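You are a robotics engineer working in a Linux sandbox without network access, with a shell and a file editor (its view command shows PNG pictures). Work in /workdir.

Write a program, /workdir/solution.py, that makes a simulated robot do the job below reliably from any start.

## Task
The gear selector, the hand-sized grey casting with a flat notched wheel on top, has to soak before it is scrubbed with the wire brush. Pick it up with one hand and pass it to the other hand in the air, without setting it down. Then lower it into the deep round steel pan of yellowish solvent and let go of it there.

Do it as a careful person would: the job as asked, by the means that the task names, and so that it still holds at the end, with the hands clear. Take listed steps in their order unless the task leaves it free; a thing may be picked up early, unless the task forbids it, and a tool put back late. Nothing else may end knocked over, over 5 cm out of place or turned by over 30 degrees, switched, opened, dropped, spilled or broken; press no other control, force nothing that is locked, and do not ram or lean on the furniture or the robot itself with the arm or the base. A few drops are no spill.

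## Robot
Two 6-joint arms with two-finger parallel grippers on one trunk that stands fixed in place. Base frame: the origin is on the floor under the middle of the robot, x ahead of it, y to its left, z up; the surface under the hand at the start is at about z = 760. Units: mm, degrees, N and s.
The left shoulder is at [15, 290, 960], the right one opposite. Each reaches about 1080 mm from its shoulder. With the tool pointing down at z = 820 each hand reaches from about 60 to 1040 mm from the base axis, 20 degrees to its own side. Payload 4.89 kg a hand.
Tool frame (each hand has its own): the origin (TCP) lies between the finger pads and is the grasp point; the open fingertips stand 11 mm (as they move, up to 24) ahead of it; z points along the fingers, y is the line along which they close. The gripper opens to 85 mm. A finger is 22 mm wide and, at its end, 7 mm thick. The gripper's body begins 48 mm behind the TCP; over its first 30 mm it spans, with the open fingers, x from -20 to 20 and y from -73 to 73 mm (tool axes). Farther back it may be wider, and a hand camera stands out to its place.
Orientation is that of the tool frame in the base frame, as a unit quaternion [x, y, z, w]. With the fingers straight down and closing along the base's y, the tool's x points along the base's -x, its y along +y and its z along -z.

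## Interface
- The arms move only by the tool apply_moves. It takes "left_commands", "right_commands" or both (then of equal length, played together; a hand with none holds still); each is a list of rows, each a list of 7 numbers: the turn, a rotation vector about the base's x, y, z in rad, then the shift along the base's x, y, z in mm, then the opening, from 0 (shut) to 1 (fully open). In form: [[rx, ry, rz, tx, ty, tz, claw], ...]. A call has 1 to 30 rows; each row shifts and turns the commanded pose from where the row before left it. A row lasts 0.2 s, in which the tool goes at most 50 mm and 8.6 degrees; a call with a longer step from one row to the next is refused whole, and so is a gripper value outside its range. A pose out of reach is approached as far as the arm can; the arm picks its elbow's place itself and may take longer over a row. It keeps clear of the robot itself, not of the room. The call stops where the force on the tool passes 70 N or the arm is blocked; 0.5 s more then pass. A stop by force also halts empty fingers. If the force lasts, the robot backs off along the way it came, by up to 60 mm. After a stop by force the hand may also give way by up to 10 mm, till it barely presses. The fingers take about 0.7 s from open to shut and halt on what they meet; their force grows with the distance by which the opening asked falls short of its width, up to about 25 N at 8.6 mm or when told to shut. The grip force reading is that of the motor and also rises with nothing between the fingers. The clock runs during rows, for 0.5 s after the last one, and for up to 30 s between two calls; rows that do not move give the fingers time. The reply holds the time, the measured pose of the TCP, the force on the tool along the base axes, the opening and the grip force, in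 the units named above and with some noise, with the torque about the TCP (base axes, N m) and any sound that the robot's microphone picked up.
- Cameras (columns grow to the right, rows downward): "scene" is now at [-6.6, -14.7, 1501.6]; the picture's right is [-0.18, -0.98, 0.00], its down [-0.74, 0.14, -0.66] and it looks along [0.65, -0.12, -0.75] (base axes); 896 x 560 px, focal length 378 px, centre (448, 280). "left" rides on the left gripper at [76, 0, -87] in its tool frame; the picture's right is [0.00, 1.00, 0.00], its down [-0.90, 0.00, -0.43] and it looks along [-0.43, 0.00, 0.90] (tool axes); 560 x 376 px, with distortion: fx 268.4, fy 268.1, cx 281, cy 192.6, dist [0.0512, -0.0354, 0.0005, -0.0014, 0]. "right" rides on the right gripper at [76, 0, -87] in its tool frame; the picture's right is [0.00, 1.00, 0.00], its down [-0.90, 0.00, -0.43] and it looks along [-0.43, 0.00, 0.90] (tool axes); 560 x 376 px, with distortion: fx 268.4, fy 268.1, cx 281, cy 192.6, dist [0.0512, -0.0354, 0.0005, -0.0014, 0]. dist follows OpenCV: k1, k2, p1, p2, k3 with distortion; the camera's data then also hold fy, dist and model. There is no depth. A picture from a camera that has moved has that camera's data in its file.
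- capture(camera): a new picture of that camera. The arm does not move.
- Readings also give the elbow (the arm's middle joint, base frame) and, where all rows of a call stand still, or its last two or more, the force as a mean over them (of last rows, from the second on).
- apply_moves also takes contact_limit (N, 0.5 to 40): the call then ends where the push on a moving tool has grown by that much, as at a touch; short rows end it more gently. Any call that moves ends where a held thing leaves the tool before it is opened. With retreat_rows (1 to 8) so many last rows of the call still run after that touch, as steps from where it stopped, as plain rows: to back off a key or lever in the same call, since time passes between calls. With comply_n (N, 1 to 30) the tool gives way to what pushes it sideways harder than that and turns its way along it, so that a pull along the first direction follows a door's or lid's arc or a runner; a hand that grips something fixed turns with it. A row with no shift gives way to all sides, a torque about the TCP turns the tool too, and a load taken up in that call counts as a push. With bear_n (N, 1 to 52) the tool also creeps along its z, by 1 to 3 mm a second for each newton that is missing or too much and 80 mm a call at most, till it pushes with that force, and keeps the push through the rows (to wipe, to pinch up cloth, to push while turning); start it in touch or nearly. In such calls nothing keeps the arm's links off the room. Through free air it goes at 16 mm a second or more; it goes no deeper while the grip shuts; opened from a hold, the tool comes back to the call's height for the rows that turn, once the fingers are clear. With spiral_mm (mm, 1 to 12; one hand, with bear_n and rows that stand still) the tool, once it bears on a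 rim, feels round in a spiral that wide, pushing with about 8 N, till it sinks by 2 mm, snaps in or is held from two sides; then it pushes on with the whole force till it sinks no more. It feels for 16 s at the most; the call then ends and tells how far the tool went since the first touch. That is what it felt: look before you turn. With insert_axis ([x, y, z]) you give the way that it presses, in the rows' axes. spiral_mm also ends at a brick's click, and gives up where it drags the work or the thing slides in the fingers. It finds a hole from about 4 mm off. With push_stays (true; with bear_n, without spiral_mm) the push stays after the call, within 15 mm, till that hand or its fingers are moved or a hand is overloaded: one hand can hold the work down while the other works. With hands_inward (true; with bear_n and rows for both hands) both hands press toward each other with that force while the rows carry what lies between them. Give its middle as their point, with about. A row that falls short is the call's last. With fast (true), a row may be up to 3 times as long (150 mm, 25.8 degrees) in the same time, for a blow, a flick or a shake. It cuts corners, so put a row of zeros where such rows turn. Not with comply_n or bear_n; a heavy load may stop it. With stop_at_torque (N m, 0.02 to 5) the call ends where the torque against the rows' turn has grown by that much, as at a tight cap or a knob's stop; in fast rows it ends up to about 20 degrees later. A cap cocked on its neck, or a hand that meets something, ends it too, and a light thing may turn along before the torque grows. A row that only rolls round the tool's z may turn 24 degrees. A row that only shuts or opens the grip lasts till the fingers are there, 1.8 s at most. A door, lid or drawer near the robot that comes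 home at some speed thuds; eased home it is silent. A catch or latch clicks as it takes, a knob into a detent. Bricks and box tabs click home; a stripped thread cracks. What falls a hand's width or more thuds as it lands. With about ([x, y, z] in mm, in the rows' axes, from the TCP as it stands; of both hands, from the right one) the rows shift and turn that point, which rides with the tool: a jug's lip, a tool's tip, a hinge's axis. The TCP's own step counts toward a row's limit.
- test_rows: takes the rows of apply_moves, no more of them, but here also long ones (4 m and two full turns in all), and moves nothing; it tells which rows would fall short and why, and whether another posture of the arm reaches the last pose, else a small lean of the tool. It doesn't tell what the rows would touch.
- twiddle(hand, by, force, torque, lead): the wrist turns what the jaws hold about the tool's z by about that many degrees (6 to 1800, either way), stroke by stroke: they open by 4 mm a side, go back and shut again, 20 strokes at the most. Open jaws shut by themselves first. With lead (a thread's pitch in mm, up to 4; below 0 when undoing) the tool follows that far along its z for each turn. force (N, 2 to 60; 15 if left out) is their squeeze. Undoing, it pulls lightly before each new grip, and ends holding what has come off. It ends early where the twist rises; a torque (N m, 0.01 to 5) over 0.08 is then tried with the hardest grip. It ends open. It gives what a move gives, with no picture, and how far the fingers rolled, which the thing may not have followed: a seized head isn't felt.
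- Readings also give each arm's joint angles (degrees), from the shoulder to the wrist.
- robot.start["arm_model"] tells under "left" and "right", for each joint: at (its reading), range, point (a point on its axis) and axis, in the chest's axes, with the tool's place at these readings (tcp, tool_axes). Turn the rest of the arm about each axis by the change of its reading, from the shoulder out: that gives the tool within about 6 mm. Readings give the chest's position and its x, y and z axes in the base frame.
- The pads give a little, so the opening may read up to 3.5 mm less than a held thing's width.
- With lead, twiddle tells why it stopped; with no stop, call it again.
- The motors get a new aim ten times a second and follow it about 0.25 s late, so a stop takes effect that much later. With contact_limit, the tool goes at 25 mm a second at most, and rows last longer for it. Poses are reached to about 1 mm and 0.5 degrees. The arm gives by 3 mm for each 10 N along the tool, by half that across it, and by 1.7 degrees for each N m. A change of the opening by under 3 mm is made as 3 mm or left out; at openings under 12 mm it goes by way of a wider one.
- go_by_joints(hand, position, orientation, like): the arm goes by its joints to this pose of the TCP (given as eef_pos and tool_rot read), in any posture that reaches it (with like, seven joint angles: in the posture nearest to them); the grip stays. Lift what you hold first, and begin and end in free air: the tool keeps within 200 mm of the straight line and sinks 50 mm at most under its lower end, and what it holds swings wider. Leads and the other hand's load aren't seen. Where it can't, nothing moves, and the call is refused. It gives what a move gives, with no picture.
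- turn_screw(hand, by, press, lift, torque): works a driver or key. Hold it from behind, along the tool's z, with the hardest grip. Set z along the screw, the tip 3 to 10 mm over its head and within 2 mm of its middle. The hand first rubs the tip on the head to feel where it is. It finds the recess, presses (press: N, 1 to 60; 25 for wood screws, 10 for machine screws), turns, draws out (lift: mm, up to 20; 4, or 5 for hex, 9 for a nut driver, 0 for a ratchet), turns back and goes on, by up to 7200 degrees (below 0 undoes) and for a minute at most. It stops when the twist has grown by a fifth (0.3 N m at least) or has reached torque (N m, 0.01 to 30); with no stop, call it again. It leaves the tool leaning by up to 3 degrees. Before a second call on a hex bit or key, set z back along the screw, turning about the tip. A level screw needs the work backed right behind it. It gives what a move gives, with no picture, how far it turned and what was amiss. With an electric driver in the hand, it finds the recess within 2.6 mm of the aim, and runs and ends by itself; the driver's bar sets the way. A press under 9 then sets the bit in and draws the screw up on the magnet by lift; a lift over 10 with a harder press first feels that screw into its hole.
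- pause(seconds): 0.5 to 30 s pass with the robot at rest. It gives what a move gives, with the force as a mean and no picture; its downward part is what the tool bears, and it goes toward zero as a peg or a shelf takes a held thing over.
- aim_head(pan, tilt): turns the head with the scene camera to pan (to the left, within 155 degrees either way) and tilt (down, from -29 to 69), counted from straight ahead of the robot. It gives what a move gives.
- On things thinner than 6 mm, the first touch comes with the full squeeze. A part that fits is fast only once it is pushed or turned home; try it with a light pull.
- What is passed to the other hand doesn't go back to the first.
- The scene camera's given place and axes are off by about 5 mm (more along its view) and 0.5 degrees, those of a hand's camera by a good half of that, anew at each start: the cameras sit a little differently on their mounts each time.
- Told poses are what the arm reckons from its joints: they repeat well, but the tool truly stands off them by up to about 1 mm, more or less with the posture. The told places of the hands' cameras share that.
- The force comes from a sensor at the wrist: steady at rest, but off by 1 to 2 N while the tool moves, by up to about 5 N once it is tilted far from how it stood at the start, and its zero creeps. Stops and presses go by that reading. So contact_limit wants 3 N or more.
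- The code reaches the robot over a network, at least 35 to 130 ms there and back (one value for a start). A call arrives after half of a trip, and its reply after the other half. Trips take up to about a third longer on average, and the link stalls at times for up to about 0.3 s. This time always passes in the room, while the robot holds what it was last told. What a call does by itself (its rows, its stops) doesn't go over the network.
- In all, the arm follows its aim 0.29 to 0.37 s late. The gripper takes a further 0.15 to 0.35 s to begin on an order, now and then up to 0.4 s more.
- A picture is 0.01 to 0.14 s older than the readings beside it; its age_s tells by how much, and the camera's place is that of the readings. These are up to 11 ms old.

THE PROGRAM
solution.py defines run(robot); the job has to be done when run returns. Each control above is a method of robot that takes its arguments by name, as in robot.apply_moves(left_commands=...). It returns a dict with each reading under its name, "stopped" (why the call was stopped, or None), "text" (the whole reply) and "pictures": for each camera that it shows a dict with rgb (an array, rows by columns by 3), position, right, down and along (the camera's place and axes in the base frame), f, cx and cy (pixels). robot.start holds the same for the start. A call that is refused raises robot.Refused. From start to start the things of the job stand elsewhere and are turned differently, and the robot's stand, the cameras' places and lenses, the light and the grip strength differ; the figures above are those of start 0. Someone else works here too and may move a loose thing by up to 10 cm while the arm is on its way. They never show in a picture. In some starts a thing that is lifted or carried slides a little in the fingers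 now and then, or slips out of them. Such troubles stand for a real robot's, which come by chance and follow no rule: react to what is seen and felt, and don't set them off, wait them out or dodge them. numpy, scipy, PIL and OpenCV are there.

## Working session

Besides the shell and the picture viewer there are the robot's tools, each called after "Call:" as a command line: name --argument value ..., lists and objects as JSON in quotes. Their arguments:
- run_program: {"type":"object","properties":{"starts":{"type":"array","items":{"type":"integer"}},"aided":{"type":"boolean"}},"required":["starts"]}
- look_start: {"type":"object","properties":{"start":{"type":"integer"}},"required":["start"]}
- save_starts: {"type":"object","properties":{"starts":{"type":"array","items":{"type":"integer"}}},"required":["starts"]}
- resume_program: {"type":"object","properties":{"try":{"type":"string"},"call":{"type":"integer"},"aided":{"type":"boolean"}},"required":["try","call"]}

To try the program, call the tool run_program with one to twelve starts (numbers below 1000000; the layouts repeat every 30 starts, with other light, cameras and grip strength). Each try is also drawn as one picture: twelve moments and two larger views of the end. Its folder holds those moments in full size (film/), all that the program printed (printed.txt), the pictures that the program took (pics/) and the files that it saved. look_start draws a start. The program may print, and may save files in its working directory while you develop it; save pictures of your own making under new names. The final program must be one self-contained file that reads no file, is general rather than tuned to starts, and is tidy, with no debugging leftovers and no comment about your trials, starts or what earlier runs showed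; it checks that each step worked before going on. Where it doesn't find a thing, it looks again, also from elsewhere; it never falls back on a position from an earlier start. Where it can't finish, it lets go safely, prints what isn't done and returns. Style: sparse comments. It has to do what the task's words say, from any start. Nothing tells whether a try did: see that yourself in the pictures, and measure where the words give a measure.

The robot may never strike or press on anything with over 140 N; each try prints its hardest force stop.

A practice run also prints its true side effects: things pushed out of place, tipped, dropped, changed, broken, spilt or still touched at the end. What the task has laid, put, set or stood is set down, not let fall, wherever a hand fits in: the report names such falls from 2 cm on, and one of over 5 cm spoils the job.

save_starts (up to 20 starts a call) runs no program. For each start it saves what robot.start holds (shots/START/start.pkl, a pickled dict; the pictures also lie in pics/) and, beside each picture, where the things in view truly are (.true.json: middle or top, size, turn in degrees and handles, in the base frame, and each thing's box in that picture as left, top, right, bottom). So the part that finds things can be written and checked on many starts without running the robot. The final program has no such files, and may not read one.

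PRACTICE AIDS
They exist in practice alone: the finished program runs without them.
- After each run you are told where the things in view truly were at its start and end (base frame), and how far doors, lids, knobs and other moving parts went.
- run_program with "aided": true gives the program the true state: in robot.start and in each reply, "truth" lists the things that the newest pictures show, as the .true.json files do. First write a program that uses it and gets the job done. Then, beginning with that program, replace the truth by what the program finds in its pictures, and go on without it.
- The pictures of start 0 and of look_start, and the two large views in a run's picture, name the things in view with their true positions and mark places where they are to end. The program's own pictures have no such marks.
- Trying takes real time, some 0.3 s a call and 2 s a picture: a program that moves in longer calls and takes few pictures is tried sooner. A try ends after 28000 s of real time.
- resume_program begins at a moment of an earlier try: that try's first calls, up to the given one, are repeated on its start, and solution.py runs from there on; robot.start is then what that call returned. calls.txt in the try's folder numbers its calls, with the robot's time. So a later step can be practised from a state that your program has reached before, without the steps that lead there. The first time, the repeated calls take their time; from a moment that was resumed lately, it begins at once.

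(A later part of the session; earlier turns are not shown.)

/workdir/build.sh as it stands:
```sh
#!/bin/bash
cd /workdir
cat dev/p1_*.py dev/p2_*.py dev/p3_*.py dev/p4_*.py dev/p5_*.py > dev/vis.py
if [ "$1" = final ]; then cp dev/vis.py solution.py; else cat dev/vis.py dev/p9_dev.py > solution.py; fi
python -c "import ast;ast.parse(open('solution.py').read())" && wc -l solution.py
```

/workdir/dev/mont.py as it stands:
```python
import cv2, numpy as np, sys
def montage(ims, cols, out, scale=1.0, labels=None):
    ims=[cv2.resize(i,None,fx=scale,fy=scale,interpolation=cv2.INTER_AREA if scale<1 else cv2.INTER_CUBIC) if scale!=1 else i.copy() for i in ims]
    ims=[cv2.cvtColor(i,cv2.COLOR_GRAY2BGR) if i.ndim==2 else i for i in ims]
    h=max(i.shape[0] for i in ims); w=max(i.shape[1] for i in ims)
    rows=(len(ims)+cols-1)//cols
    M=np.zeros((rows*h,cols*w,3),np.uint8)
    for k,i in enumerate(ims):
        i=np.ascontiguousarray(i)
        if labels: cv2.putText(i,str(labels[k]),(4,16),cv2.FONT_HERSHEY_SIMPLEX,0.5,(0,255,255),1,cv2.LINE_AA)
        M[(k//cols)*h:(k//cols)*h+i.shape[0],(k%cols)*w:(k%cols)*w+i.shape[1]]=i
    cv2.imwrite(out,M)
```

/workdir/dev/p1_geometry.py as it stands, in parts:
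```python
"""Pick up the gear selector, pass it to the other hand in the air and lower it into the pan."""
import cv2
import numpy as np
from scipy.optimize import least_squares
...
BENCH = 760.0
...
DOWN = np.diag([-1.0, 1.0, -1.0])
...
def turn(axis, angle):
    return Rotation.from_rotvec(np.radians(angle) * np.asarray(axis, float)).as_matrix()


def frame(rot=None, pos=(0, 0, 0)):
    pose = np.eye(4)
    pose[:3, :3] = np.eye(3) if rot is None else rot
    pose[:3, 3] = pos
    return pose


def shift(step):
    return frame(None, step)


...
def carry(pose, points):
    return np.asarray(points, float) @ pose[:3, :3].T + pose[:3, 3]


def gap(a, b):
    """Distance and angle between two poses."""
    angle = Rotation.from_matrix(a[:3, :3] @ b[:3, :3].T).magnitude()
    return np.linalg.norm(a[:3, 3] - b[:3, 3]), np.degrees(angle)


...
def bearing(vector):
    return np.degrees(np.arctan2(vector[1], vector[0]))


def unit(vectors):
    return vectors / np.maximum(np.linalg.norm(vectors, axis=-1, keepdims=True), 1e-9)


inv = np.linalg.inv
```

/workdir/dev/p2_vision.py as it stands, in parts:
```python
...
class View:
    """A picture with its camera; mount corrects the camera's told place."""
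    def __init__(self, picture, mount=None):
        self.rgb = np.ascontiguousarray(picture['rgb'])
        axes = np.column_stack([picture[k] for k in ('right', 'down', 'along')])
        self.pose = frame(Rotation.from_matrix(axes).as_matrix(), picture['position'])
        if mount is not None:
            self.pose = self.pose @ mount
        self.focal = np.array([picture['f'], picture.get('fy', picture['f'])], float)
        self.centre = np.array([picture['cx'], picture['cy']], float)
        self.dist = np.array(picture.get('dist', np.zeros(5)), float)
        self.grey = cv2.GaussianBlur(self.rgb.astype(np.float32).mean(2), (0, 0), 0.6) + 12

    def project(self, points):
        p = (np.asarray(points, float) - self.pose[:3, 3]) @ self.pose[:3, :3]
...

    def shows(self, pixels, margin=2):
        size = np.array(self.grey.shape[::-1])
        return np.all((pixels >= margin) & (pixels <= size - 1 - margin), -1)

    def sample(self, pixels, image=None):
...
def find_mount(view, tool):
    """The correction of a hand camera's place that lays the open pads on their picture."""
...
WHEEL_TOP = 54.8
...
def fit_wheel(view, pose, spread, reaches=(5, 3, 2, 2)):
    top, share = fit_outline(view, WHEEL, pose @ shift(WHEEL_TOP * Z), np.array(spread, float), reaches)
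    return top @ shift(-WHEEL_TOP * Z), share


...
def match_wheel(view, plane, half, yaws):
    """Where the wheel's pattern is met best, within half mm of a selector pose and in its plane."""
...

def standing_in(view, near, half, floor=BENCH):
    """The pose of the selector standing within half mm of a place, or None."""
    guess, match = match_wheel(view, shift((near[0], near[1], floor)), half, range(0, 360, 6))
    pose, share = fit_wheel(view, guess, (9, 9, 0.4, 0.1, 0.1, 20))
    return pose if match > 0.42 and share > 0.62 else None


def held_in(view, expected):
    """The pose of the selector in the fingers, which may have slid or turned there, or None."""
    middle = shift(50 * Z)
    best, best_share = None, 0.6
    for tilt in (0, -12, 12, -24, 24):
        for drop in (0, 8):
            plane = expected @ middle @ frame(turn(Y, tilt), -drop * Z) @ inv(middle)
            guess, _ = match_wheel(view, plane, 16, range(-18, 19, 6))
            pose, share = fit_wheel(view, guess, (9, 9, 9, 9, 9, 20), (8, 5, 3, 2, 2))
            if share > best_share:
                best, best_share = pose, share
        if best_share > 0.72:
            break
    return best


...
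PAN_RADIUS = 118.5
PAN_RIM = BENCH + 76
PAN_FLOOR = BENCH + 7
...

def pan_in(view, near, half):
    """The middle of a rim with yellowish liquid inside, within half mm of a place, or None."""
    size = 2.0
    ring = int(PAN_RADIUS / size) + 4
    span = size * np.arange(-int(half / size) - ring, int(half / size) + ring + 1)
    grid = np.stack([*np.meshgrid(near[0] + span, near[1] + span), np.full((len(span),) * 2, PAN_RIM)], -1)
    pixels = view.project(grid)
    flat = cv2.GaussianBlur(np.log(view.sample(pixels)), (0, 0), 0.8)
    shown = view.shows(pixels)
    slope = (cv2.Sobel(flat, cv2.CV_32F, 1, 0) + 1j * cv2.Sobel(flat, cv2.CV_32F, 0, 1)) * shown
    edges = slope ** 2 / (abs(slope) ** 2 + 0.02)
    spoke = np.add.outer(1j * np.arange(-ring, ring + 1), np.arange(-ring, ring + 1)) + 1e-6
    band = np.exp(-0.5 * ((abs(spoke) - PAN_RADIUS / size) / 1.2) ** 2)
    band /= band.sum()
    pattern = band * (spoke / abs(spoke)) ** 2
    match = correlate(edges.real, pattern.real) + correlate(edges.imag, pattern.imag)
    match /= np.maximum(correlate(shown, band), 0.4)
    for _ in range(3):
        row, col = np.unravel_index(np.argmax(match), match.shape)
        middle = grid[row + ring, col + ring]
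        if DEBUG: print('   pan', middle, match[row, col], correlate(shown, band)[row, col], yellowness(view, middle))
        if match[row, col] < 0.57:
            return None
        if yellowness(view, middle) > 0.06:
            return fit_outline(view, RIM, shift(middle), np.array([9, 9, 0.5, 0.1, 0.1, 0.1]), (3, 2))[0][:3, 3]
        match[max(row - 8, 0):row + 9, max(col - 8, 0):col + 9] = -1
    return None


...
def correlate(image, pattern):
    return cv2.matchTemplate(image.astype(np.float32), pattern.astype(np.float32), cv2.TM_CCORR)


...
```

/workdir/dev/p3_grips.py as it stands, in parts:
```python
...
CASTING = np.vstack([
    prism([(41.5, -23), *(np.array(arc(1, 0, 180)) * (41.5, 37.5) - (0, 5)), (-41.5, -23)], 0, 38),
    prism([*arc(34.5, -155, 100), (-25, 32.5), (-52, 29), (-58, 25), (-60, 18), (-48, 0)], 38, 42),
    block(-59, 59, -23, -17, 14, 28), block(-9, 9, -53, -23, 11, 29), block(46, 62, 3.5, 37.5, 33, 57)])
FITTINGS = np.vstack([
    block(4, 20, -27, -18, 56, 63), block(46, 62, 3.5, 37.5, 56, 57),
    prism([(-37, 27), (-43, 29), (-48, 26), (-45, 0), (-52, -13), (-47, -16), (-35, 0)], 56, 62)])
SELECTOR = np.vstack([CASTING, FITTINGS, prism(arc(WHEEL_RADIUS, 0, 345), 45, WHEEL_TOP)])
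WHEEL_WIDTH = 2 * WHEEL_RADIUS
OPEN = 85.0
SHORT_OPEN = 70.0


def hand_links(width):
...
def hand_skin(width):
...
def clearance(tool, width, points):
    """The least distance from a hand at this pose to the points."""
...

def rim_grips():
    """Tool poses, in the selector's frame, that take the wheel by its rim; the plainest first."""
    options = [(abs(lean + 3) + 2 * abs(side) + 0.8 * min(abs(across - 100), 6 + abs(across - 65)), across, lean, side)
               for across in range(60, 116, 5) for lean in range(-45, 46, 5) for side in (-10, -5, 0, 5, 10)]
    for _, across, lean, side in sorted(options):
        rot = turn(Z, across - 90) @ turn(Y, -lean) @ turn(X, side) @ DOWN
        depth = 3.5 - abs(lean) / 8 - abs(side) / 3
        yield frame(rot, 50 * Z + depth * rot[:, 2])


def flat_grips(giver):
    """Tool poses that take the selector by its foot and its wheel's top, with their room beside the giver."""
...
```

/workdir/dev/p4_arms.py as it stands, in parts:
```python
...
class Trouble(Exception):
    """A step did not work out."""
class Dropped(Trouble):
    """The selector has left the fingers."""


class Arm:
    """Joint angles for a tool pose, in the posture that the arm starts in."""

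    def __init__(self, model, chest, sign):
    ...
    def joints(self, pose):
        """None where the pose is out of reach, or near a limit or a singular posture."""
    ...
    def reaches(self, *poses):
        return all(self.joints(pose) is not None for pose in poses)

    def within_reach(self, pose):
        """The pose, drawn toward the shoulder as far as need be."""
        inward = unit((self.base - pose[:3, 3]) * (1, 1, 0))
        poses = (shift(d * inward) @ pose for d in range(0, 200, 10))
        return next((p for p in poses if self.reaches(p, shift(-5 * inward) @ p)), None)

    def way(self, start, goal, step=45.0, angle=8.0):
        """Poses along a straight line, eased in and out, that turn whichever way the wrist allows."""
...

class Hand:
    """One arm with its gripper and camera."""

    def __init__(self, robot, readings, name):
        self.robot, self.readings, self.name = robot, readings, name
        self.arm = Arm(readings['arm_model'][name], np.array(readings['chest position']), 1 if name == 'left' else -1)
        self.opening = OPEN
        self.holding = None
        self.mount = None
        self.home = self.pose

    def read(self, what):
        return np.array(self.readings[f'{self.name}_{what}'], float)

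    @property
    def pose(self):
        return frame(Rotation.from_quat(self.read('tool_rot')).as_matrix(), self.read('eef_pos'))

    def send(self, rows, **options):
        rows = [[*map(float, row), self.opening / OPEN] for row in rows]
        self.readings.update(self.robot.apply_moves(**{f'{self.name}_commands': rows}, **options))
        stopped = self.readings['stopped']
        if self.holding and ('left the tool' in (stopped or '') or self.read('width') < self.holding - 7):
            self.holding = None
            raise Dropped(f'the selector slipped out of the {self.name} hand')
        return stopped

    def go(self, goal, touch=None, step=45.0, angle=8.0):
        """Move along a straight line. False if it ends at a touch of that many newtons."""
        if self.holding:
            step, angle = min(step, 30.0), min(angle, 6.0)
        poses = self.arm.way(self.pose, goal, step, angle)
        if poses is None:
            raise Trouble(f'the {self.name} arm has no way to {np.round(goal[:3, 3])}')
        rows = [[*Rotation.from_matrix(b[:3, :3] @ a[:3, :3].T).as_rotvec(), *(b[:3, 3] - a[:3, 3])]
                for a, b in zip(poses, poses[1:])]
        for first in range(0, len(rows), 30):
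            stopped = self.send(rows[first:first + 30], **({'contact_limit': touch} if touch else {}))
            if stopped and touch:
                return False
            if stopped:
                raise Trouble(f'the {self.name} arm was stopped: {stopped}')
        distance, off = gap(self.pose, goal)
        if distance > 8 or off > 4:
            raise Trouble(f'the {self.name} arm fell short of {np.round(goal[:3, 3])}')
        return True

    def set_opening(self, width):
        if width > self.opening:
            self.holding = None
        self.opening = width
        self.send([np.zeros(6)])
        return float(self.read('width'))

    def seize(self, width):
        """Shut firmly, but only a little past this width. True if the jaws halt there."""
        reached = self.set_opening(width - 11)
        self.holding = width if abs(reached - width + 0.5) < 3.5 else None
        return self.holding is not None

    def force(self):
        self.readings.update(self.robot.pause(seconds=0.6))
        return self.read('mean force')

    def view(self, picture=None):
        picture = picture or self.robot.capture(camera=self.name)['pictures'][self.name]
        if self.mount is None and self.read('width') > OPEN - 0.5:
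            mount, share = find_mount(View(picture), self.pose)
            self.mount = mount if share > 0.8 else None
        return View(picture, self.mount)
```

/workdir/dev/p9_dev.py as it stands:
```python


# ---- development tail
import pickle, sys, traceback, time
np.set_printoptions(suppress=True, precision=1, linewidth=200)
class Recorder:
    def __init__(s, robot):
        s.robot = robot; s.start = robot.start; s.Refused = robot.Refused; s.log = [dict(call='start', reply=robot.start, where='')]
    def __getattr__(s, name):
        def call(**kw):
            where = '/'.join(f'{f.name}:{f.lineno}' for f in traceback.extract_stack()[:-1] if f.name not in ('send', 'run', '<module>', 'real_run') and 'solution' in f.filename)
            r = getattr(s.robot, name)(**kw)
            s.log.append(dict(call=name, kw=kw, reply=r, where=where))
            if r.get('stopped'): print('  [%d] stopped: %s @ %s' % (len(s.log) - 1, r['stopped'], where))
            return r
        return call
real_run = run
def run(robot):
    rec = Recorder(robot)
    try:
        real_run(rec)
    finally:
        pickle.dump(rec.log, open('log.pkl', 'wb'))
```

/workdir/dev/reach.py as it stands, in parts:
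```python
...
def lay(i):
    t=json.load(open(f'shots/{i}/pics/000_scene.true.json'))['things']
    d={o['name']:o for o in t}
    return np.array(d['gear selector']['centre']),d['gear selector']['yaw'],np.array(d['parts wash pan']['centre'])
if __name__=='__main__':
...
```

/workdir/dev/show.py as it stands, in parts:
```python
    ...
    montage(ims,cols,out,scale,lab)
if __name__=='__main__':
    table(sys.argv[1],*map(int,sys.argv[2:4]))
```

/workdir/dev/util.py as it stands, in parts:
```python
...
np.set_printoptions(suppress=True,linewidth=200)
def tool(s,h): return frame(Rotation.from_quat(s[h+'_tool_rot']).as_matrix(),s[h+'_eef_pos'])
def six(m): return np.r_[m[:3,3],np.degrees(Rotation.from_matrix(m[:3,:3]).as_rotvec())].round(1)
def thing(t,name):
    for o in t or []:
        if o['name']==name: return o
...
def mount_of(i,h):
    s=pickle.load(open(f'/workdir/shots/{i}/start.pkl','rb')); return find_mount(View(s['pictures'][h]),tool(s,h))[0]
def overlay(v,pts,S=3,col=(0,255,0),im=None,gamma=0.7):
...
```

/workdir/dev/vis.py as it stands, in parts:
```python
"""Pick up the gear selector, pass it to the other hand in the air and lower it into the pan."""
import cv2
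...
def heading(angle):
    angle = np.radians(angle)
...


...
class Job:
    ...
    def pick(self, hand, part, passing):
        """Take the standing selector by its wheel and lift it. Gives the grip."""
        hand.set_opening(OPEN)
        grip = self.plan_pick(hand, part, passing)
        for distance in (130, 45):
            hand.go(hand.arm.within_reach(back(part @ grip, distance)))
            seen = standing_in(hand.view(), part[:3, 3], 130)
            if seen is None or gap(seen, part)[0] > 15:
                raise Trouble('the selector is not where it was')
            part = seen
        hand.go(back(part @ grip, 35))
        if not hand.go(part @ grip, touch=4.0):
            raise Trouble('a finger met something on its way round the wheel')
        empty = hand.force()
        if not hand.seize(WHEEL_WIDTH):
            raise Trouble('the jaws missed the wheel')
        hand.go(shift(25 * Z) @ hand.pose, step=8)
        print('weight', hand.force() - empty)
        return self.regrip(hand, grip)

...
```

View /workdir/view/a.png

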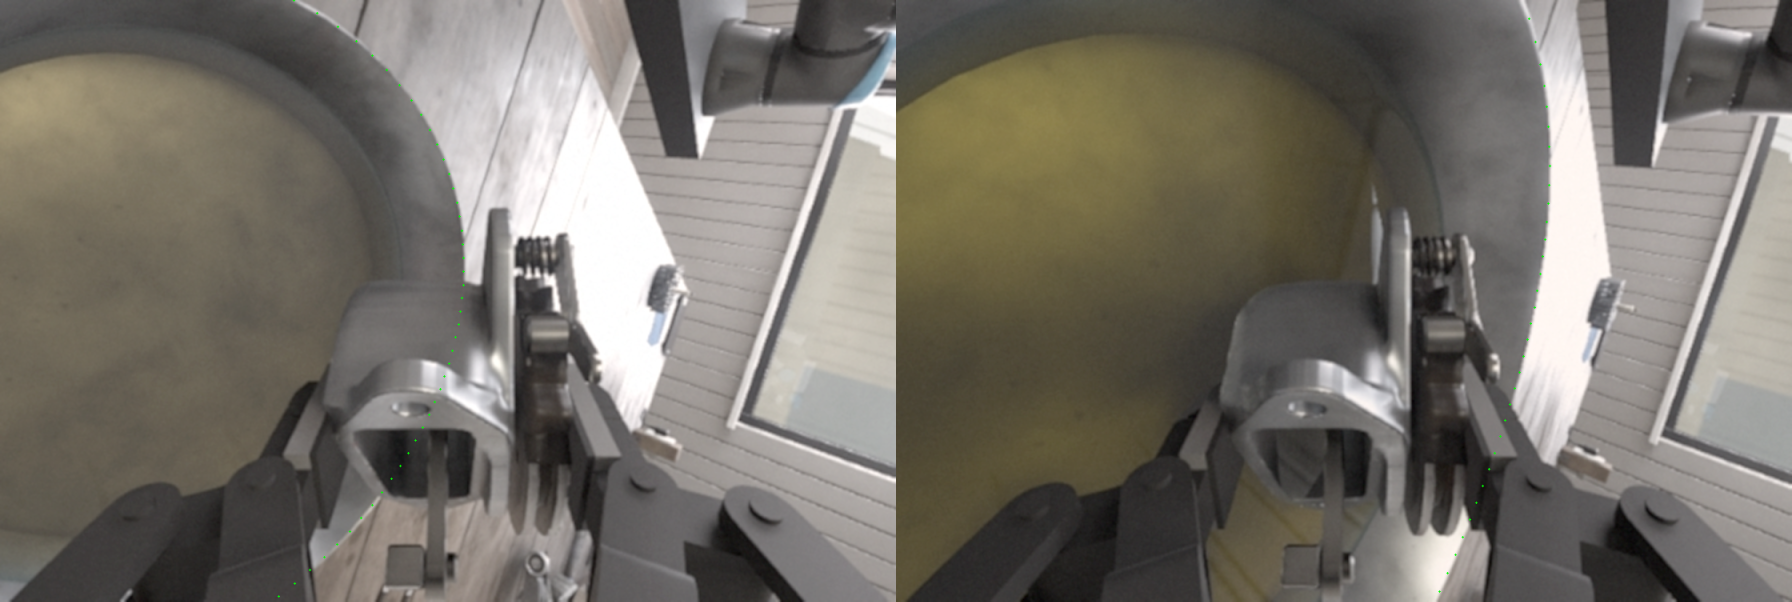

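```bash
cd /workdir; python - <<'E'
s=open('dev/p2_vision.py').read()
s=s.replace("""        self.grey = cv2.GaussianBlur(self.rgb.astype(np.float32).mean(2), (0, 0), 0.6) + 12
""","""        self.grey = cv2.GaussianBlur(self.rgb.astype(np.float32).mean(2), (0, 0), 0.6) + 12
        self.clear = np.pad(np.ones(np.subtract(self.grey.shape, 4), np.uint8), 2)
""")
s=s.replace("""    def shows(self, pixels, margin=2):
        size = np.array(self.grey.shape[::-1])
        return np.all((pixels >= margin) & (pixels <= size - 1 - margin), -1)
""","""    def hide(self, points):
        \"\"\"Leave out what lies behind the hull of these points.\"\"\"
        cv2.fillConvexPoly(self.clear, cv2.convexHull(self.project(points).astype(np.int32)), 0)

    def shows(self, pixels):
        at = np.clip(np.round(pixels), 0, np.array(self.clear.shape[::-1]) - 1).astype(int)
        return self.clear[at[..., 1], at[..., 0]] > 0
""")
a=s.index('def standing_in(');b=s.index('def held_in')
s=s[:a]+'''def standing_in(view, near, half, floor_at):
    """The pose of the selector standing within half mm of a place, or None."""
    guess, match = match_wheel(view, shift((near[0], near[1], floor_at(near))), half, range(0, 360, 6))
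    ray = carry(guess, WHEEL_TOP * Z) - view.pose[:3, 3]
    guess = shift((floor_at(guess[:3, 3]) - guess[2, 3]) * ray / ray[2]) @ guess
    pose, share = fit_wheel(view, guess, (9, 9, 0.4, 0.1, 0.1, 20))
    return pose if match > 0.42 and share > 0.62 else None


'''+s[b:]
s=s.replace("np.maximum(correlate(shown, band), 0.4)","np.maximum(correlate(shown, band), least_shown)").replace("def pan_in(view, near, half):","def pan_in(view, near, half, least_shown=0.6):")
open('dev/p2_vision.py','w').write(s)

s=open('dev/p3_grips.py').read()
s=s.replace('''def rim_grips():''','''def wall_room(points, middles):
    """The least distance from the points to the wall of a pan, for each of these middles."""
    radius = np.linalg.norm(points[:, :2] - middles[:, None], axis=-1)
    wall = np.interp(points[:, 2], (PAN_FLOOR, PAN_RIM), (104, 113))
    above = np.maximum(points[:, 2] - PAN_RIM, 0)
    return np.where(above > 0, np.hypot(wall - radius, above), wall - radius).min(1)


def rim_grips():''')
open('dev/p3_grips.py','w').write(s)

s=open('dev/p4_arms.py').read()
a=s.index('class Hand:')
s=s[:a]+'''class Hand:
    """One arm with its gripper and camera. While it holds the selector, grip is its pose in that one's frame."""

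    def __init__(self, body, name):
        self.body, self.name = body, name
        self.arm = Arm(body.readings['arm_model'][name], np.array(body.readings['chest position']),
                       1 if name == 'left' else -1)
        self.opening = OPEN
        self.grip = None
        self.mount = None
        self.home = self.pose

    def read(self, what):
        return np.array(self.body.readings[f'{self.name}_{what}'], float)

    @property
    def pose(self):
        return frame(Rotation.from_quat(self.read('tool_rot')).as_matrix(), self.read('eef_pos'))

    @property
    def holds(self):
        return self.grip is not None

    @property
    def load(self):
        return self.pose @ inv(self.grip)

    def send(self, rows, **options):
        rows = [[*map(float, row), self.opening / OPEN] for row in rows]
        return self.body.do('apply_moves', **{f'{self.name}_commands': rows}, **options)

    def feel(self, goal, touch, step=45.0):
        """Move along a straight line. False if it ends at a touch of that many newtons."""
        poses = self.arm.way(self.pose, goal, *((min(step, 30.0), 6.0) if self.holds else (step, 8.0)))
        if poses is None:
            raise Trouble(f'the {self.name} arm has no way to {np.round(goal[:3, 3])}')
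        rows = [[*Rotation.from_matrix(b[:3, :3] @ a[:3, :3].T).as_rotvec(), *(b[:3, 3] - a[:3, 3])]
                for a, b in zip(poses, poses[1:])]
        for first in range(0, len(rows), 30):
            if self.send(rows[first:first + 30], **({'contact_limit': touch} if touch else {})):
                return False
        distance, angle = gap(self.pose, goal)
        if distance > 8 or angle > 4:
            raise Trouble(f'the {self.name} arm fell short of {np.round(goal[:3, 3])}')
        return True

    def go(self, goal, touch=None, step=45.0):
        if not self.feel(goal, touch, step):
            raise Trouble(f'the {self.name} hand met something on its way to {np.round(goal[:3, 3])}')

    def set_opening(self, width):
        self.grip = None
        if width != self.opening:
            self.opening = width
            self.send([np.zeros(6)])

    def seize(self, grip):
        """Shut firmly, but only a little past the grip's width. True if the jaws halt there."""
        self.set_opening(grip_width(grip) - SQUEEZE)
        if abs(self.read('width') - grip_width(grip) + 0.5) < 3.5:
            self.grip = grip
        return self.holds

    def view(self, picture=None):
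        picture = picture or self.body.picture(self.name)
        if self.mount is None and self.read('width') > OPEN - 0.5:
            mount, share = find_mount(View(picture), self.pose)
            self.mount = mount if share > 0.8 else None
        return View(picture, self.mount)

    def view_past_load(self):
        view, skin = self.view(), hand_skin(grip_width(self.grip))
        for side in (-1, 1):
            view.hide(carry(self.pose, skin[(side * skin[:, 1] > 25) & (skin[:, 2] > -70)]))
        view.hide(carry(self.load, 1.1 * SELECTOR - 3 * Z))
        return view


class Body:
    """The robot's controls, with the newest readings and a watch on what the hands hold."""

    def __init__(self, robot):
        self.robot, self.readings = robot, dict(robot.start)
        self.hands = [Hand(self, name) for name in ('left', 'right')]
        for hand in self.hands:
            hand.view(robot.start['pictures'][hand.name])

    def do(self, control, **arguments):
        try:
            self.readings.update(getattr(self.robot, control)(**arguments))
        except self.robot.Refused as refusal:
            raise Trouble(f'{control} was refused: {refusal}')
        stopped = self.readings['stopped']
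        for hand in self.hands:
            if hand.holds and ('left the tool' in (stopped or '') or hand.read('width') < hand.opening + 4):
                place, hand.grip = hand.load[:3, 3], None
                raise Dropped(f'the selector slipped out of the {hand.name} hand', place)
        return stopped

    def picture(self, camera):
        return self.robot.capture(camera=camera)['pictures'][camera]
'''
s=s.replace('''    """The selector has left the fingers."""
''','''    """The selector has left the fingers."""

    def __init__(self, text, place):
        super().__init__(text)
        self.place = place
''')
open('dev/p4_arms.py','w').write(s)

s=open('dev/p3_grips.py').read()
s=s.replace("SHORT_OPEN = 70.0\n","SHORT_OPEN = 70.0\nSQUEEZE = 11.0\n")
s=s.replace('''def rim_grips():''','''def is_flat(grip):
    return abs(grip[2, 1]) > 0.7


def grip_width(grip):
    return WHEEL_TOP if is_flat(grip) else WHEEL_WIDTH


def rim_grips():''')
open('dev/p3_grips.py','w').write(s)
E
cat > dev/p5_job.py <<'E'


# ---------------------------------------------------------------- plans

CARRY = PAN_RIM + 25
HIGH = BENCH + 320
PASS_SLOPE = 38.0
RELEASE_SLOPE = 43.0


def back(pose, distance):
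    return pose @ shift(-distance * Z)


def withdrawn(pose, distance=60.0):
    return shift(0.2 * distance * Z) @ back(pose, distance)


def apart(a, b):
    return float(np.hypot(a[0] - b[0], a[1] - b[1]))


def at_height(tool, grip, lowest):
    """The tool pose, raised or lowered till the lowest point of the held selector is at this height."""
    return shift((lowest - carry(tool @ inv(grip), SELECTOR)[:, 2].min()) * Z) @ tool


def sloping(flat, slope, direction, middle):
    """The selector's pose where the hand of a flat grip points down a slope."""
    rot = turn(Z, direction) @ turn(Y, slope) @ turn(Z, -bearing(flat[:3, 2]))
    return frame(rot, np.asarray(middle) - WHEEL_TOP / 2 * rot[:, 2])


def strain(angles):
    """How far a posture is from an easy one."""
    return np.inf if angles is None else float(np.sum(((angles[2:] - (95, 90, 90, 0)) / (50, 80, 35, 200)) ** 2))


def plan_pick(arm, part, passing, blocked):
    """A rim grip in reach, with the camera high and on the robot's side, where the hand came from."""
    outward = unit(part[:3, 3] * (1, 1, 0))
    for grip in rim_grips():
        options = []
        for turned in (grip, grip @ frame(turn(Z, 180))):
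            tool = part @ turned
            if arm.reaches(tool, back(tool, 45), shift(25 * Z) @ tool) \
                    and all(gap(turned, other)[1] > 30 for other in blocked):
                camera = carry(tool, (102, 0, -85)) - tool[:3, 3]
                options.append((2 * max(camera @ outward - 40, 0) + 3 * max(70 - camera[2], 0)
                                + 0.2 * abs(arm.joints(tool)[5]), turned))
        if options and clearance(grip, WHEEL_WIDTH, np.vstack([CASTING, FITTINGS])) > 0:
            if not passing or any(room > 4.5 for room, _ in flat_grips(grip)[:1]):
                return min(options, key=lambda option: option[0])[1]
    raise Trouble('the selector is out of reach')


def plan_pass(giver, taker, pan):
    """The selector's pose for the pass, beside the pan, and the second hand's grip."""
    flats = flat_grips(giver.grip)
    if not flats:
        raise Trouble('there is no room for the second hand')
    here, options = giver.load[:3, 3], []
    for x, y in itertools.product((480, 540, 600, 660), range(-350, 351, 50)):
        if apart((x, y), pan) < PAN_RADIUS + 130:
            continue
        nearest = min(apart(p, pan) for p in np.linspace(here[:2], (x, y), 20))
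        detour = (apart((x, y), pan) + apart((x, y), here) + 8 * max(PAN_RADIUS + 80 - nearest, 0)) / 200
        for room, flat in flats[:4]:
            for direction in -taker.arm.sign * np.arange(20, 111, 15):
                part = sloping(flat, PASS_SLOPE, direction, (x, y, CARRY + 45))
                cost = strain(giver.arm.joints(part @ giver.grip)) + strain(taker.arm.joints(part @ flat))
                options.append((cost + detour - room, part, flat))
    for cost, part, flat in sorted(options, key=lambda option: option[0]):
        if cost < np.inf and taker.arm.reaches(back(part @ flat, 110)) \
                and giver.arm.reaches(back(part @ giver.grip, 120)):
            return part, flat
    raise Trouble('the hands find no place to meet')


def plan_release(hand, place, floor):
    """The tool pose that sets the selector down at a place, with most room from a pan's wall round it."""
    grip = hand.grip
    part = sloping(grip, RELEASE_SLOPE, 0, (0, 0, 0)) if is_flat(grip) else np.eye(4)
    tool = at_height(part @ grip, grip, PAN_FLOOR)
    skin = hand_skin(min(grip_width(grip) + 15, OPEN))
    points = np.vstack([carry(tool @ inv(grip), SELECTOR), *(carry(withdrawn(tool, d), skin) for d in range(0, 61, 15))])
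    middles = np.array(list(itertools.product(range(-40, 41, 2), range(-20, 21, 4))), float)
    middle = middles[np.argmax(wall_room(points[points[:, 2] < PAN_RIM + 25], middles))]
    options = []
    for direction in range(0, 360, 15):
        low = frame(turn(Z, direction), (place[0], place[1], floor - PAN_FLOOR)) @ shift((*-middle, 0)) @ tool
        cost = strain(hand.arm.joints(low)) + strain(hand.arm.joints(at_height(low, grip, CARRY + 40)))
        options.append((cost + gap(low, hand.pose)[1] / 60, low))
    for cost, low in sorted(options, key=lambda option: option[0]):
        if cost < np.inf and hand.arm.way(hand.pose, at_height(low, grip, CARRY + 40)):
            return low
    raise Trouble(f'the {hand.name} hand cannot reach where the selector is to go')


# ---------------------------------------------------------------- the job

OVERLOOKS = [(780, 150), (780, -150), (700, 450), (700, -450), (480, 200), (480, -200)]


class Job:
    def __init__(self, robot):
        self.body = Body(robot)
        self.hands = self.body.hands
        self.pan = None
        self.last_seen = None
        self.second = None
        self.blocked = []

    def floor_at(self, place):
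        return PAN_FLOOR if apart(place, self.pan) < PAN_RADIUS - 20 else BENCH

    def nearest_hand(self, place):
        return min(self.hands, key=lambda hand: apart(hand.arm.base, place))

    def rest(self, hand):
        """Take an empty hand up and back to where it started."""
        if gap(hand.pose, hand.home)[0] > 5:
            if hand.pose[2, 3] < HIGH - 90:
                hand.go(hand.arm.within_reach(shift((HIGH - 80 - hand.pose[2, 3]) * Z) @ hand.pose), touch=12.0)
            hand.go(hand.home)
        hand.set_opening(OPEN)

    def overlook(self, hand, place, height=HIGH):
        """A picture from above a place, with the other hand out of the way."""
        for other in self.hands:
            if other is not hand:
                self.rest(other)
        hand.set_opening(OPEN)
        hand.go(hand.arm.within_reach(frame(turn(Y, 8) @ DOWN, (min(place[0], 800), place[1], height))))
        return hand.view()

    def find_pan(self):
        guess = pan_in(View(self.body.picture('scene')), (650, 0), 600)
        for place in ([] if guess is None else [guess + 50 * X]) + OVERLOOKS:
            self.pan = pan_in(self.overlook(self.nearest_hand(place), place), place, 300)
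            if self.pan is not None:
                return
        raise Trouble('the pan is not to be seen')

    def find_selector(self):
        places = [] if self.last_seen is None else [self.last_seen + (dx, 0, 0) for dx in (20, 90, -70)]
        for place in places + OVERLOOKS:
            view = self.overlook(self.second or self.nearest_hand(place), place)
            part = standing_in(view, (min(place[0], 800) + 50, place[1]), 330, self.floor_at)
            if part is not None:
                self.last_seen = part[:3, 3]
                return part
        raise Trouble('the selector is not seen standing anywhere')

    def pick(self, hand, part):
        """Take the standing selector by its wheel, looking again on the way, and lift it."""
        self.rest(next(other for other in self.hands if other is not hand))
        grip = plan_pick(hand.arm, part, self.second is None, self.blocked)
        above = hand.arm.within_reach(back(part @ grip, 130))
        hand.go(hand.arm.within_reach(shift((HIGH - 30 - above[2, 3]) * Z - 50 * unit(part[:3, 3] * (1, 1, 0))) @ above))
        for distance in (130, 45, 0):
            if not hand.feel(hand.arm.within_reach(back(part @ grip, distance), 0), 7.0 if distance else 4.0):
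                self.blocked.append(grip)
                raise Trouble('the hand met something on its way to the wheel')
            seen = standing_in(hand.view(), part[:3, 3], 130, self.floor_at) if distance else part
            if seen is None or gap(seen, part)[0] > 12 or gap(seen, part)[1] > 10:
                raise Trouble('the selector is no longer where it was')
            part = seen
        if not hand.seize(grip):
            raise Trouble('the jaws missed the wheel')
        hand.go(shift(25 * Z) @ hand.pose, step=8)
        self.check_grip(hand, hand)
        hand.go(hand.arm.within_reach(at_height(hand.pose, hand.grip, CARRY)), touch=10.0)

    def check_grip(self, hand, watcher):
        """Measure how the selector now sits in a hand."""
        part = held_in(watcher.view(), hand.load)
        if part is not None:
            hand.grip = inv(part) @ hand.pose
        elif watcher is hand:
            raise Trouble('the wheel is not seen between the fingers')

    def present(self, giver, taker):
        """Carry the selector upright to where the hands meet and tilt it there. Gives the grip meant for it."""
        here = giver.load[:3, 3]
        steps = [-d * unit(here * (1, 1, 0)) for d in range(20, 201, 20)]
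        steps = [s for s in steps if apart(here + s, (0, 0)) > 720 and apart(here + s, self.pan) > PAN_RADIUS + 110]
        if steps:
            giver.go(shift(steps[-1]) @ giver.pose)
        part, flat = plan_pass(giver, taker, self.pan)
        level = frame(turn(Z, bearing((part @ flat)[:3, 2]) - bearing(flat[:3, 2])), part[:3, 3]) @ giver.grip
        if giver.arm.way(giver.pose, at_height(level, giver.grip, CARRY)):
            giver.go(at_height(level, giver.grip, CARRY))
        giver.go(part @ giver.grip)
        return flat

    def hand_over(self, giver, taker):
        flat = self.present(giver, taker)
        taker.set_opening(SHORT_OPEN)
        taker.go(taker.arm.within_reach(shift(60 * Z) @ back(giver.load @ flat, 160)))
        taker.go(back(giver.load @ flat, 90))
        for _ in range(3):
            self.check_grip(giver, giver)
            flat = next((other for _, other in flat_grips(giver.grip) if gap(other, flat)[1] < 30), None)
            if flat is None:
                raise Trouble('there is no room for the second hand')
            taker.go(back(giver.load @ flat, 55), touch=6.0)
            if taker.feel(giver.load @ flat, 4.0) and taker.seize(flat):
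                break
            taker.set_opening(SHORT_OPEN)
            taker.go(back(taker.pose, 80), touch=12.0)
        else:
            raise Trouble('the second hand gets no hold')
        giver.set_opening(OPEN)
        self.second = taker
        giver.go(back(giver.pose, 45), touch=8.0)
        self.check_grip(taker, giver)
        giver.go(back(giver.pose, 75))
        self.rest(giver)

    def hover(self, hand):
        """Carry the selector over the pan and see that this is still there. Gives the pose to let go in."""
        for lift in (40, 40, 120, 40, 200, 40):
            low = plan_release(hand, self.pan, PAN_FLOOR)
            hand.go(hand.arm.within_reach(at_height(low, hand.grip, CARRY + lift)))
            seen = pan_in(hand.view_past_load(), self.pan, 130, 0.22)
            if seen is not None and apart(seen, self.pan) < 7:
                return low
            seen = pan_in(View(self.body.picture('scene')), self.pan, 150) if seen is None else seen
            self.pan = self.pan if seen is None else seen
        raise Trouble('the pan is no longer to be seen')

    def set_down(self, hand, low):
        """Lower the selector till it is felt to rest, open and draw the fingers out."""
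        if hand.feel(shift(20 * Z) @ low, 5.0):
            hand.feel(shift(-10 * Z) @ low, 3.0, step=3)
        early = hand.pose[2, 3] - low[2, 3]
        if not -8 < early < 18:
            hand.go(at_height(hand.pose, hand.grip, CARRY))
            raise Trouble('the selector did not come to rest on the bottom')
        self.last_seen = hand.load[:3, 3]
        hand.set_opening(min(grip_width(hand.grip) + 15, OPEN))
        hand.go(withdrawn(hand.pose), touch=12.0)
        hand.go(shift(110 * Z) @ hand.pose, touch=12.0)

    def check_pan(self, hand):
        view = self.overlook(hand, self.pan + 30 * X, HIGH - 40)
        print('final', standing_in(view, self.pan, 90, self.floor_at))

    def attempt(self):
        if self.pan is None:
            self.find_pan()
        if not any(hand.holds for hand in self.hands):
            part = self.find_selector()
            self.pick(self.second or self.nearest_hand(part[:3, 3]), part)
        if self.second is None:
            self.hand_over(*sorted(self.hands, key=lambda hand: not hand.holds))
        self.set_down(self.second, self.hover(self.second))
        self.check_pan(self.second)

    def recover(self):
        """Draw the empty hands back, and put the selector back if it is still in the first."""
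        for hand in sorted(self.hands, key=lambda hand: hand.holds):
            if not hand.holds and hand.pose[2, 3] < HIGH - 90:
                hand.set_opening(OPEN if hand.opening > WHEEL_TOP else SHORT_OPEN)
                hand.feel(hand.arm.within_reach(back(hand.pose, 70)), 15.0)
                self.rest(hand)
            elif hand.holds and self.second is None:
                self.put_back(hand)

    def put_back(self, hand):
        low = plan_release(hand, self.last_seen, self.floor_at(self.last_seen))
        hand.go(at_height(low, hand.grip, CARRY), touch=12.0)
        self.set_down(hand, low)

    def run(self):
        for _ in range(6):
            try:
                return self.attempt()
            except Trouble as trouble:
                print('Trouble:', trouble)
                if isinstance(trouble, Dropped):
                    self.last_seen = trouble.place
                self.recover()


def run(robot):
    try:
        Job(robot).run()
    except Trouble as trouble:
        print('Not done:', trouble)
E
python - <<'E'
s=open('/workdir/dev/p1_geometry.py').read()
s=s.replace("import cv2\n","import itertools\n\nimport cv2\n",1)
open('/workdir/dev/p1_geometry.py','w').write(s)
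s=open('/workdir/dev/p4_arms.py').read()
a=s.index('    def within_reach');b=s.index('    def way')
s=s[:a]+'''    def within_reach(self, pose):
        """The pose, drawn toward the shoulder as far as need be."""
        inward = unit((self.base - pose[:3, 3]) * (1, 1, 0))
        poses = (shift(d * inward) @ pose for d in range(0, 400, 10))
        return next((p for p in poses if self.reaches(p)), pose)

'''+s[b:]
open('/workdir/dev/p4_arms.py','w').write(s)
s=open('/workdir/dev/p5_job.py').read()
s=s.replace("back(part @ grip, distance), 0)","back(part @ grip, distance))")
open('/workdir/dev/p5_job.py','w').write(s)
E
./build.sh
```

```text
917 solution.py
```

```bash
cd /workdir; cat > dev/mock.py <<'E'
import sys;sys.path.insert(0,'/workdir/dev')
from util import *
import vis,glob,traceback
class Refused(Exception): pass
class Mock:
    Refused=Refused
    def __init__(s,i,part=None,pan=None,drop=None):
        s.start=pickle.load(open(f'/workdir/shots/{i}/start.pkl','rb'))
        t=json.load(open(glob.glob(f'/workdir/shots/{i}/pics/*scene*.true.json')[0]))['things']
        g=thing(t,'gear selector');R=turn(Z,g['yaw'])
        s.part=frame(R,np.array([*g['centre'][:2],760.])-R@(1.5,2.5,0))
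        if part is not None: s.part=shift((*part[:2],0))@s.part@frame(turn(Z,part[2]))
        s.pan=np.array([*thing(t,'parts wash pan')['centre'][:2],836.])+((*pan,0) if pan is not None else 0)
        s.T={h:tool(s.start,h) for h in('left','right')};s.w={h:85.1 for h in s.T};s.hold={};s.clock=0;s.drop=drop;s.n=0;s.log=[]
    def reply(s,stopped=None):
        r=dict(stopped=stopped)
        for h in s.T:
            r[h+'_eef_pos']=s.T[h][:3,3];r[h+'_tool_rot']=Rotation.from_matrix(s.T[h][:3,:3]).as_quat();r[h+'_width']=s.w[h]
        return r
    def capture(s,camera): return dict(pictures={camera:s.start['pictures'][camera]})
    def aim_head(s,**k): return s.reply()
    def apply_moves(s,contact_limit=None,**kw):
        (k,rows),=kw.items();h=k.split('_')[0];s.clock+=0.9
        for r in rows:
            assert np.linalg.norm(r[3:6])<=50 and np.degrees(np.linalg.norm(r[:3]))<=8.6,r
            s.clock+=max(0.2,np.linalg.norm(r[3:6])/25 if contact_limit else 0)
            s.T[h]=frame(Rotation.from_rotvec(r[:3]).as_matrix()@s.T[h][:3,:3],s.T[h][:3,3]+r[3:6])
            G=inv(s.part)@s.T[h]
            if h in s.hold:
                if r[6]*85>s.w[h]:
                    del s.hold[h]
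                    if not s.hold: s.settle()
                else:
                    s.part=s.T[h]@inv(s.hold[h])
                    low=carry(s.part,SELECTOR)[:,2].min();fl=s.floor()
                    if low<fl-1.5 and r[5]<0:
                        s.T[h]=shift((fl-low)*Z)@s.T[h];s.part=s.T[h]@inv(s.hold[h]);return s.reply('touch')
            elif np.linalg.norm(G[:3,3]-30*Z)<40 and r[6]*85<grip_width(G): s.hold[h]=G;s.w[h]=grip_width(G)
            if h not in s.hold: s.w[h]=r[6]*85
            s.log.append((h,s.T[h].copy(),s.part.copy(),bool(s.hold)))
        if h in s.hold:
            s.n+=1
            if s.n==s.drop:
                s.hold={};s.w[h]=rows[-1][6]*85;s.settle();return s.reply('the held thing left the tool')
        return s.reply()
    def floor(s): return PAN_FLOOR if apart(s.part[:3,3],s.pan)<110 else BENCH
    def settle(s): s.part=frame(turn(Z,bearing(s.part[:3,0])),(*s.part[:2,3],s.floor()))
def go(m):
    vis.pan_in=lambda *a,**k:m.pan.copy();vis.standing_in=lambda *a,**k:m.part.copy();vis.held_in=lambda *a,**k:m.part.copy()
    vis.find_mount=lambda *a:(np.eye(4),1)
    t=time.time()
    try: vis.run(m)
    except Exception: traceback.print_exc()
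    return time.time()-t
if __name__=='__main__':
    import io,contextlib
    mode=sys.argv[1] if len(sys.argv)>1 else ''
    rng=np.random.default_rng(int(sys.argv[2]) if len(sys.argv)>2 else 0)
    for i in range(30):
        kw={}
        if 'm' in mode: kw['part']=(*(rng.uniform(30,100)*heading(rng.uniform(0,360))[:2]),rng.uniform(-40,40))
        if 'p' in mode: kw['pan']=rng.uniform(30,100)*heading(rng.uniform(0,360))[:2]
        if 'd' in mode: kw['drop']=int(rng.integers(2,11))
        m=Mock(i,**kw);p0=m.part.copy();f=io.StringIO()
        with contextlib.redirect_stdout(f): dt=go(m)
        held=[l for l in m.log if l[3]]
        G=inv(p0)@held[0][1] if held else np.eye(4)
        meet=next((l for l in held if l[0]=='right' and np.linalg.norm(l[1][:3,3]-l[2][:3,3])<60),None)
        near=min((apart(l[2][:3,3],m.pan) for l in held if l[0]=='left'),default=0)
        print(i,p0[:2,3].round(),'pan',m.pan[:2].round(),f'clock {m.clock:.0f} cpu {dt:.1f} end {apart(m.part[:3,3],m.pan):.0f} tilt {np.degrees(np.arccos(-G[2,2])):.0f} across {bearing(G[:3,1])%180:.0f} cam {(carry(p0@G,(102,0,-85))-p0[:3,3]).round()}',
          'meet',meet and (meet[2][:2,3].round(),round(bearing(meet[1][:3,2]))),f'near {near:.0f}',[l for l in f.getvalue().split('\n') if l[:3] in('Tro','Not')])
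E
python dev/mock.py
```

```text
0 [821. 151.] pan [ 567. -186.] clock 111 cpu 0.9 end 8 tilt 5 across 100 cam [-97. -49. 123.] meet (array([584., 144.]), 20) near 330 []
1 [1028.  117.] pan [ 521. -379.] clock 13 cpu 10.8 end 709 tilt 180 across 90 cam [101.  11. -85.] meet None near 0 ['Trouble: the left arm has no way to [ 908.   85. 1050.]', 'Trouble: the left arm has no way to [ 908.   85. 1050.]', 'Trouble: the left arm has no way to [ 908.   85. 1050.]', 'Trouble: the left arm has no way to [ 908.   85. 1050.]', 'Trouble: the left arm has no way to [ 908.   85. 1050.]', 'Trouble: the left arm has no way to [ 908.   85. 1050.]']
2 [977.  55.] pan [ 485. -116.] clock 112 cpu 0.8 end 12 tilt 20 across 100 cam [ 51. -43. 164.] meet (array([526., 140.]), 35) near 254 []
3 [777. 279.] pan [ 568. -214.] clock 100 cpu 0.8 end 8 tilt 5 across 100 cam [-92. -21. 141.] meet (array([646., 240.]), 35) near 460 []
4 [820. 144.] pan [ 521. -129.] clock 102 cpu 0.8 end 8 tilt 5 across 100 cam [-59. -73. 141.] meet (array([586., 140.]), 35) near 276 []
5 [808.  79.] pan [539. -69.] clock 104 cpu 0.8 end 8 tilt 5 across 100 cam [-98.  48. 123.] meet (array([646., 140.]), 35) near 235 []
6 [817.  94.] pan [501.  12.] clock 103 cpu 0.8 end 8 tilt 5 across 100 cam [ 13.  94. 141.] meet (array([586., 240.]), 35) near 220 []
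7 [1023.  195.] pan [567.  90.] clock 103 cpu 0.8 end 12 tilt 20 across 100 cam [-123.   19.   94.] meet (array([529., 337.]), 50) near 208 []
8 [905. 107.] pan [ 453. -131.] clock 98 cpu 0.8 end 8 tilt 0 across 100 cam [-43.  92. 131.] meet (array([584.,  94.]), 20) near 260 []
9 [740.  97.] pan [480. -30.] clock 112 cpu 0.8 end 8 tilt 5 across 100 cam [  2. 109. 123.] meet (array([584., 194.]), 20) near 242 []
10 [849. 214.] pan [ 607. -287.] clock 122 cpu 0.8 end 8 tilt 5 across 100 cam [  0. 109. 123.] meet (array([646., 190.]), 35) near 479 []
11 [780. 131.] pan [499. -22.] clock 117 cpu 0.8 end 8 tilt 5 across 100 cam [-15. 108. 123.] meet (array([646., 190.]), 35) near 258 []
12 [834.  97.] pan [ 626. -295.] clock 99 cpu 0.8 end 8 tilt 5 across 100 cam [-88. -64. 123.] meet (array([646.,  90.]), 35) near 386 []
13 [949. 119.] pan [ 544. -353.] clock 106 cpu 1.2 end 8 tilt 10 across 105 cam [-63.  96. 114.] meet (array([644.,  94.]), 20) near 458 []
14 [871.  93.] pan [ 607. -207.] clock 110 cpu 0.8 end 8 tilt 5 across 100 cam [-109.    2.  123.] meet (array([584.,  94.]), 20) near 302 []
15 [976.  52.] pan [ 453. -290.] clock 36 cpu 0.4 end 619 tilt 20 across 65 cam [ 62. -26. 164.] meet None near 619 ['Trouble: the left arm has no way to [768.  44. 910.]', 'Not done: the left hand cannot reach where the selector is to go']
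16 [876.  88.] pan [ 609. -188.] clock 92 cpu 0.8 end 8 tilt 5 across 100 cam [-74. -58. 141.] meet (array([646.,  90.]), 35) near 279 []
17 [885. 103.] pan [543. -45.] clock 114 cpu 0.8 end 8 tilt 5 across 100 cam [-106.   24.  123.] meet (array([584., 194.]), 20) near 222 []
18 [980. 106.] pan [576. -24.] clock 103 cpu 1.1 end 23 tilt 20 across 105 cam [ 36. -57. 164.] meet (array([586., 240.]), 35) near 219 []
19 [822.  78.] pan [ 520. -342.] clock 89 cpu 0.8 end 8 tilt 5 across 100 cam [-94. -10. 141.] meet (array([646.,  90.]), 35) near 450 []
20 [874. 192.] pan [ 535. -254.] clock 110 cpu 0.9 end 8 tilt 5 across 100 cam [-92. -58. 123.] meet (array([584., 144.]), 20) near 401 []
21 [927. 117.] pan [576. -13.] clock 97 cpu 0.8 end 12 tilt 7 across 100 cam [-45. -83. 142.] meet (array([586., 240.]), 35) near 214 []
22 [1051.  196.] pan [ 600. -221.] clock 16 cpu 2.5 end 614 tilt 180 across 90 cam [ -9. 102. -85.] meet None near 0 ['Trouble: the left arm has no way to [ 955.  267. 1050.]', 'Trouble: the left arm has no way to [ 955.  267. 1050.]', 'Trouble: the left arm has no way to [ 955.  267. 1050.]', 'Trouble: the left arm has no way to [ 955.  267. 1050.]', 'Trouble: the left arm has no way to [ 955.  267. 1050.]', 'Trouble: the left arm has no way to [ 955.  267. 1050.]']
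23 [891. 107.] pan [ 635. -372.] clock 97 cpu 0.9 end 8 tilt 5 across 100 cam [-100.  -42.  123.] meet (array([ 666., -116.]), 110) near 257 []
24 [833.  89.] pan [ 477. -212.] clock 100 cpu 0.8 end 8 tilt 5 across 100 cam [-79. -51. 141.] meet (array([584.,  94.]), 20) near 324 []
25 [1032.  101.] pan [ 533. -363.] clock 15 cpu 9.0 end 681 tilt 180 across 90 cam [102.  -9. -85.] meet None near 0 ['Trouble: the left arm has no way to [ 909.   83. 1050.]', 'Trouble: the left arm has no way to [ 909.   83. 1050.]', 'Trouble: the left arm has no way to [ 909.   83. 1050.]', 'Trouble: the left arm has no way to [ 909.   83. 1050.]', 'Trouble: the left arm has no way to [ 909.   83. 1050.]', 'Trouble: the left arm has no way to [ 909.   83. 1050.]']
26 [885. 142.] pan [ 540. -248.] clock 89 cpu 0.8 end 8 tilt 5 across 100 cam [-91.  26. 141.] meet (array([646., 140.]), 35) near 402 []
27 [963. 209.] pan [615.  87.] clock 91 cpu 0.8 end 8 tilt 5 across 100 cam [-108.   13.  123.] meet (array([586., 340.]), 35) near 200 []
28 [872.  90.] pan [ 536. -251.] clock 110 cpu 0.8 end 8 tilt 5 across 100 cam [-108.   11.  123.] meet (array([584.,  94.]), 20) near 349 []
29 [935. 159.] pan [628.  39.] clock 90 cpu 0.8 end 8 tilt 5 across 100 cam [-101.  -41.  123.] meet (array([646., 290.]), 35) near 210 []
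```

```bash
cd /workdir; cat > /tmp/t.py <<'E'
import sys;sys.path.insert(0,'/workdir/dev')
from mock import *
for i in (15,1,25,22):
    m=Mock(i);go(m) if i==15 else None
    arm=Arm(m.start['arm_model']['left'],np.array(m.start['chest position']),1)
    print(arm.range.T,arm.upper,arm.fore,arm.tool,arm.wrist,arm.side)
    if i==15:
        T=m.T['left']
        for d in range(0,201,40): print(d,arm.joints(shift(-d*unit(T[:3,3]*(1,1,0)))@T))
    else:
        g=plan_pick(arm,m.part,True,[]);T=m.part@g
        print(i,six(T),np.degrees(np.arccos(-g[2,2])),bearing(g[:3,1]),(carry(T,(102,0,-85))-m.part[:3,3]).round(),arm.joints(T),arm.joints(back(T,130)), arm.joints(frame(turn(Y,8)@DOWN,(780,150,1080))))
E
python /tmp/t.py
```

```text
Trouble: the left arm has no way to [768.  44. 910.]
Not done: the left hand cannot reach where the selector is to go
[[-170.  -95.    2.  -66. -170. -175.]
 [ 170.  112.  164.  273.  170.  175.]] 425.0297331297795 392.0204872739847 241.99384041318282 99.94214407360776 -134.0077527840448
0 [ 13.1825278   69.82789184  20.58817906 110.14594714  86.65673639 170.76407274]
40 None
80 None
120 None
160 None
200 None
[[-170.  -95.    2.  -66. -170. -175.]
 [ 170.  112.  164.  273.  170.  175.]] 424.97992738435437 391.9649910386754 242.0906702069087 99.97783693965646 -133.96144374222683
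1 [1027.3  117.2  810.7 -163.1  -30.2  -51.4] 34.999999999999986 -74.99999999999999 [ 32.  12. 179.] [  14.34457936   84.02282983   12.54209563  126.29780355  109.37865003 -149.84558125] [  17.27902727   62.43821145   40.72843347  131.96270669  110.81341677 -147.11973272] [10.06975739 46.11194987 32.28728721 70.52091289 88.60562653  9.97373629]
[[-170.  -95.    2.  -66. -170. -175.]
 [ 170.  112.  164.  273.  170.  175.]] 425.01122338494685 392.0102923664513 242.0649416626711 100.00951302552147 -134.0160461773076
25 [1031.8  100.6  810.7 -168.2  -14.7  -53. ] 34.999999999999986 -74.99999999999999 [ 34.   6. 179.] [  13.83406839   82.54263603   16.27581161  131.45774658  103.40165962 -160.10627536] [  15.92004599   60.244977     45.85808455  138.30455828  104.52010545 -158.29185104] [10.08013347 46.09875755 32.31881544 70.5394991  88.6042043   9.98401749]
[[-170.  -95.    2.  -66. -170. -175.]
 [ 170.  112.  164.  273.  170.  175.]] 424.9899551451273 392.01551482222857 242.01384521803269 100.08347925170625 -133.99790528658238
22 [1049.9  197.   811.5  128.7  -74.3   53.3] 45.00000000000001 115.0 [  5.  -9. 184.] [ -3.75818562  82.3674319   18.57121054 124.79176621  50.63714078 124.88273534] [ -9.29511601  62.86640258  43.84568125 126.1833651   48.5904022  118.12559738] [10.07899996 46.12303354 32.29408344 70.53901574 88.60435967  9.98289433]
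```

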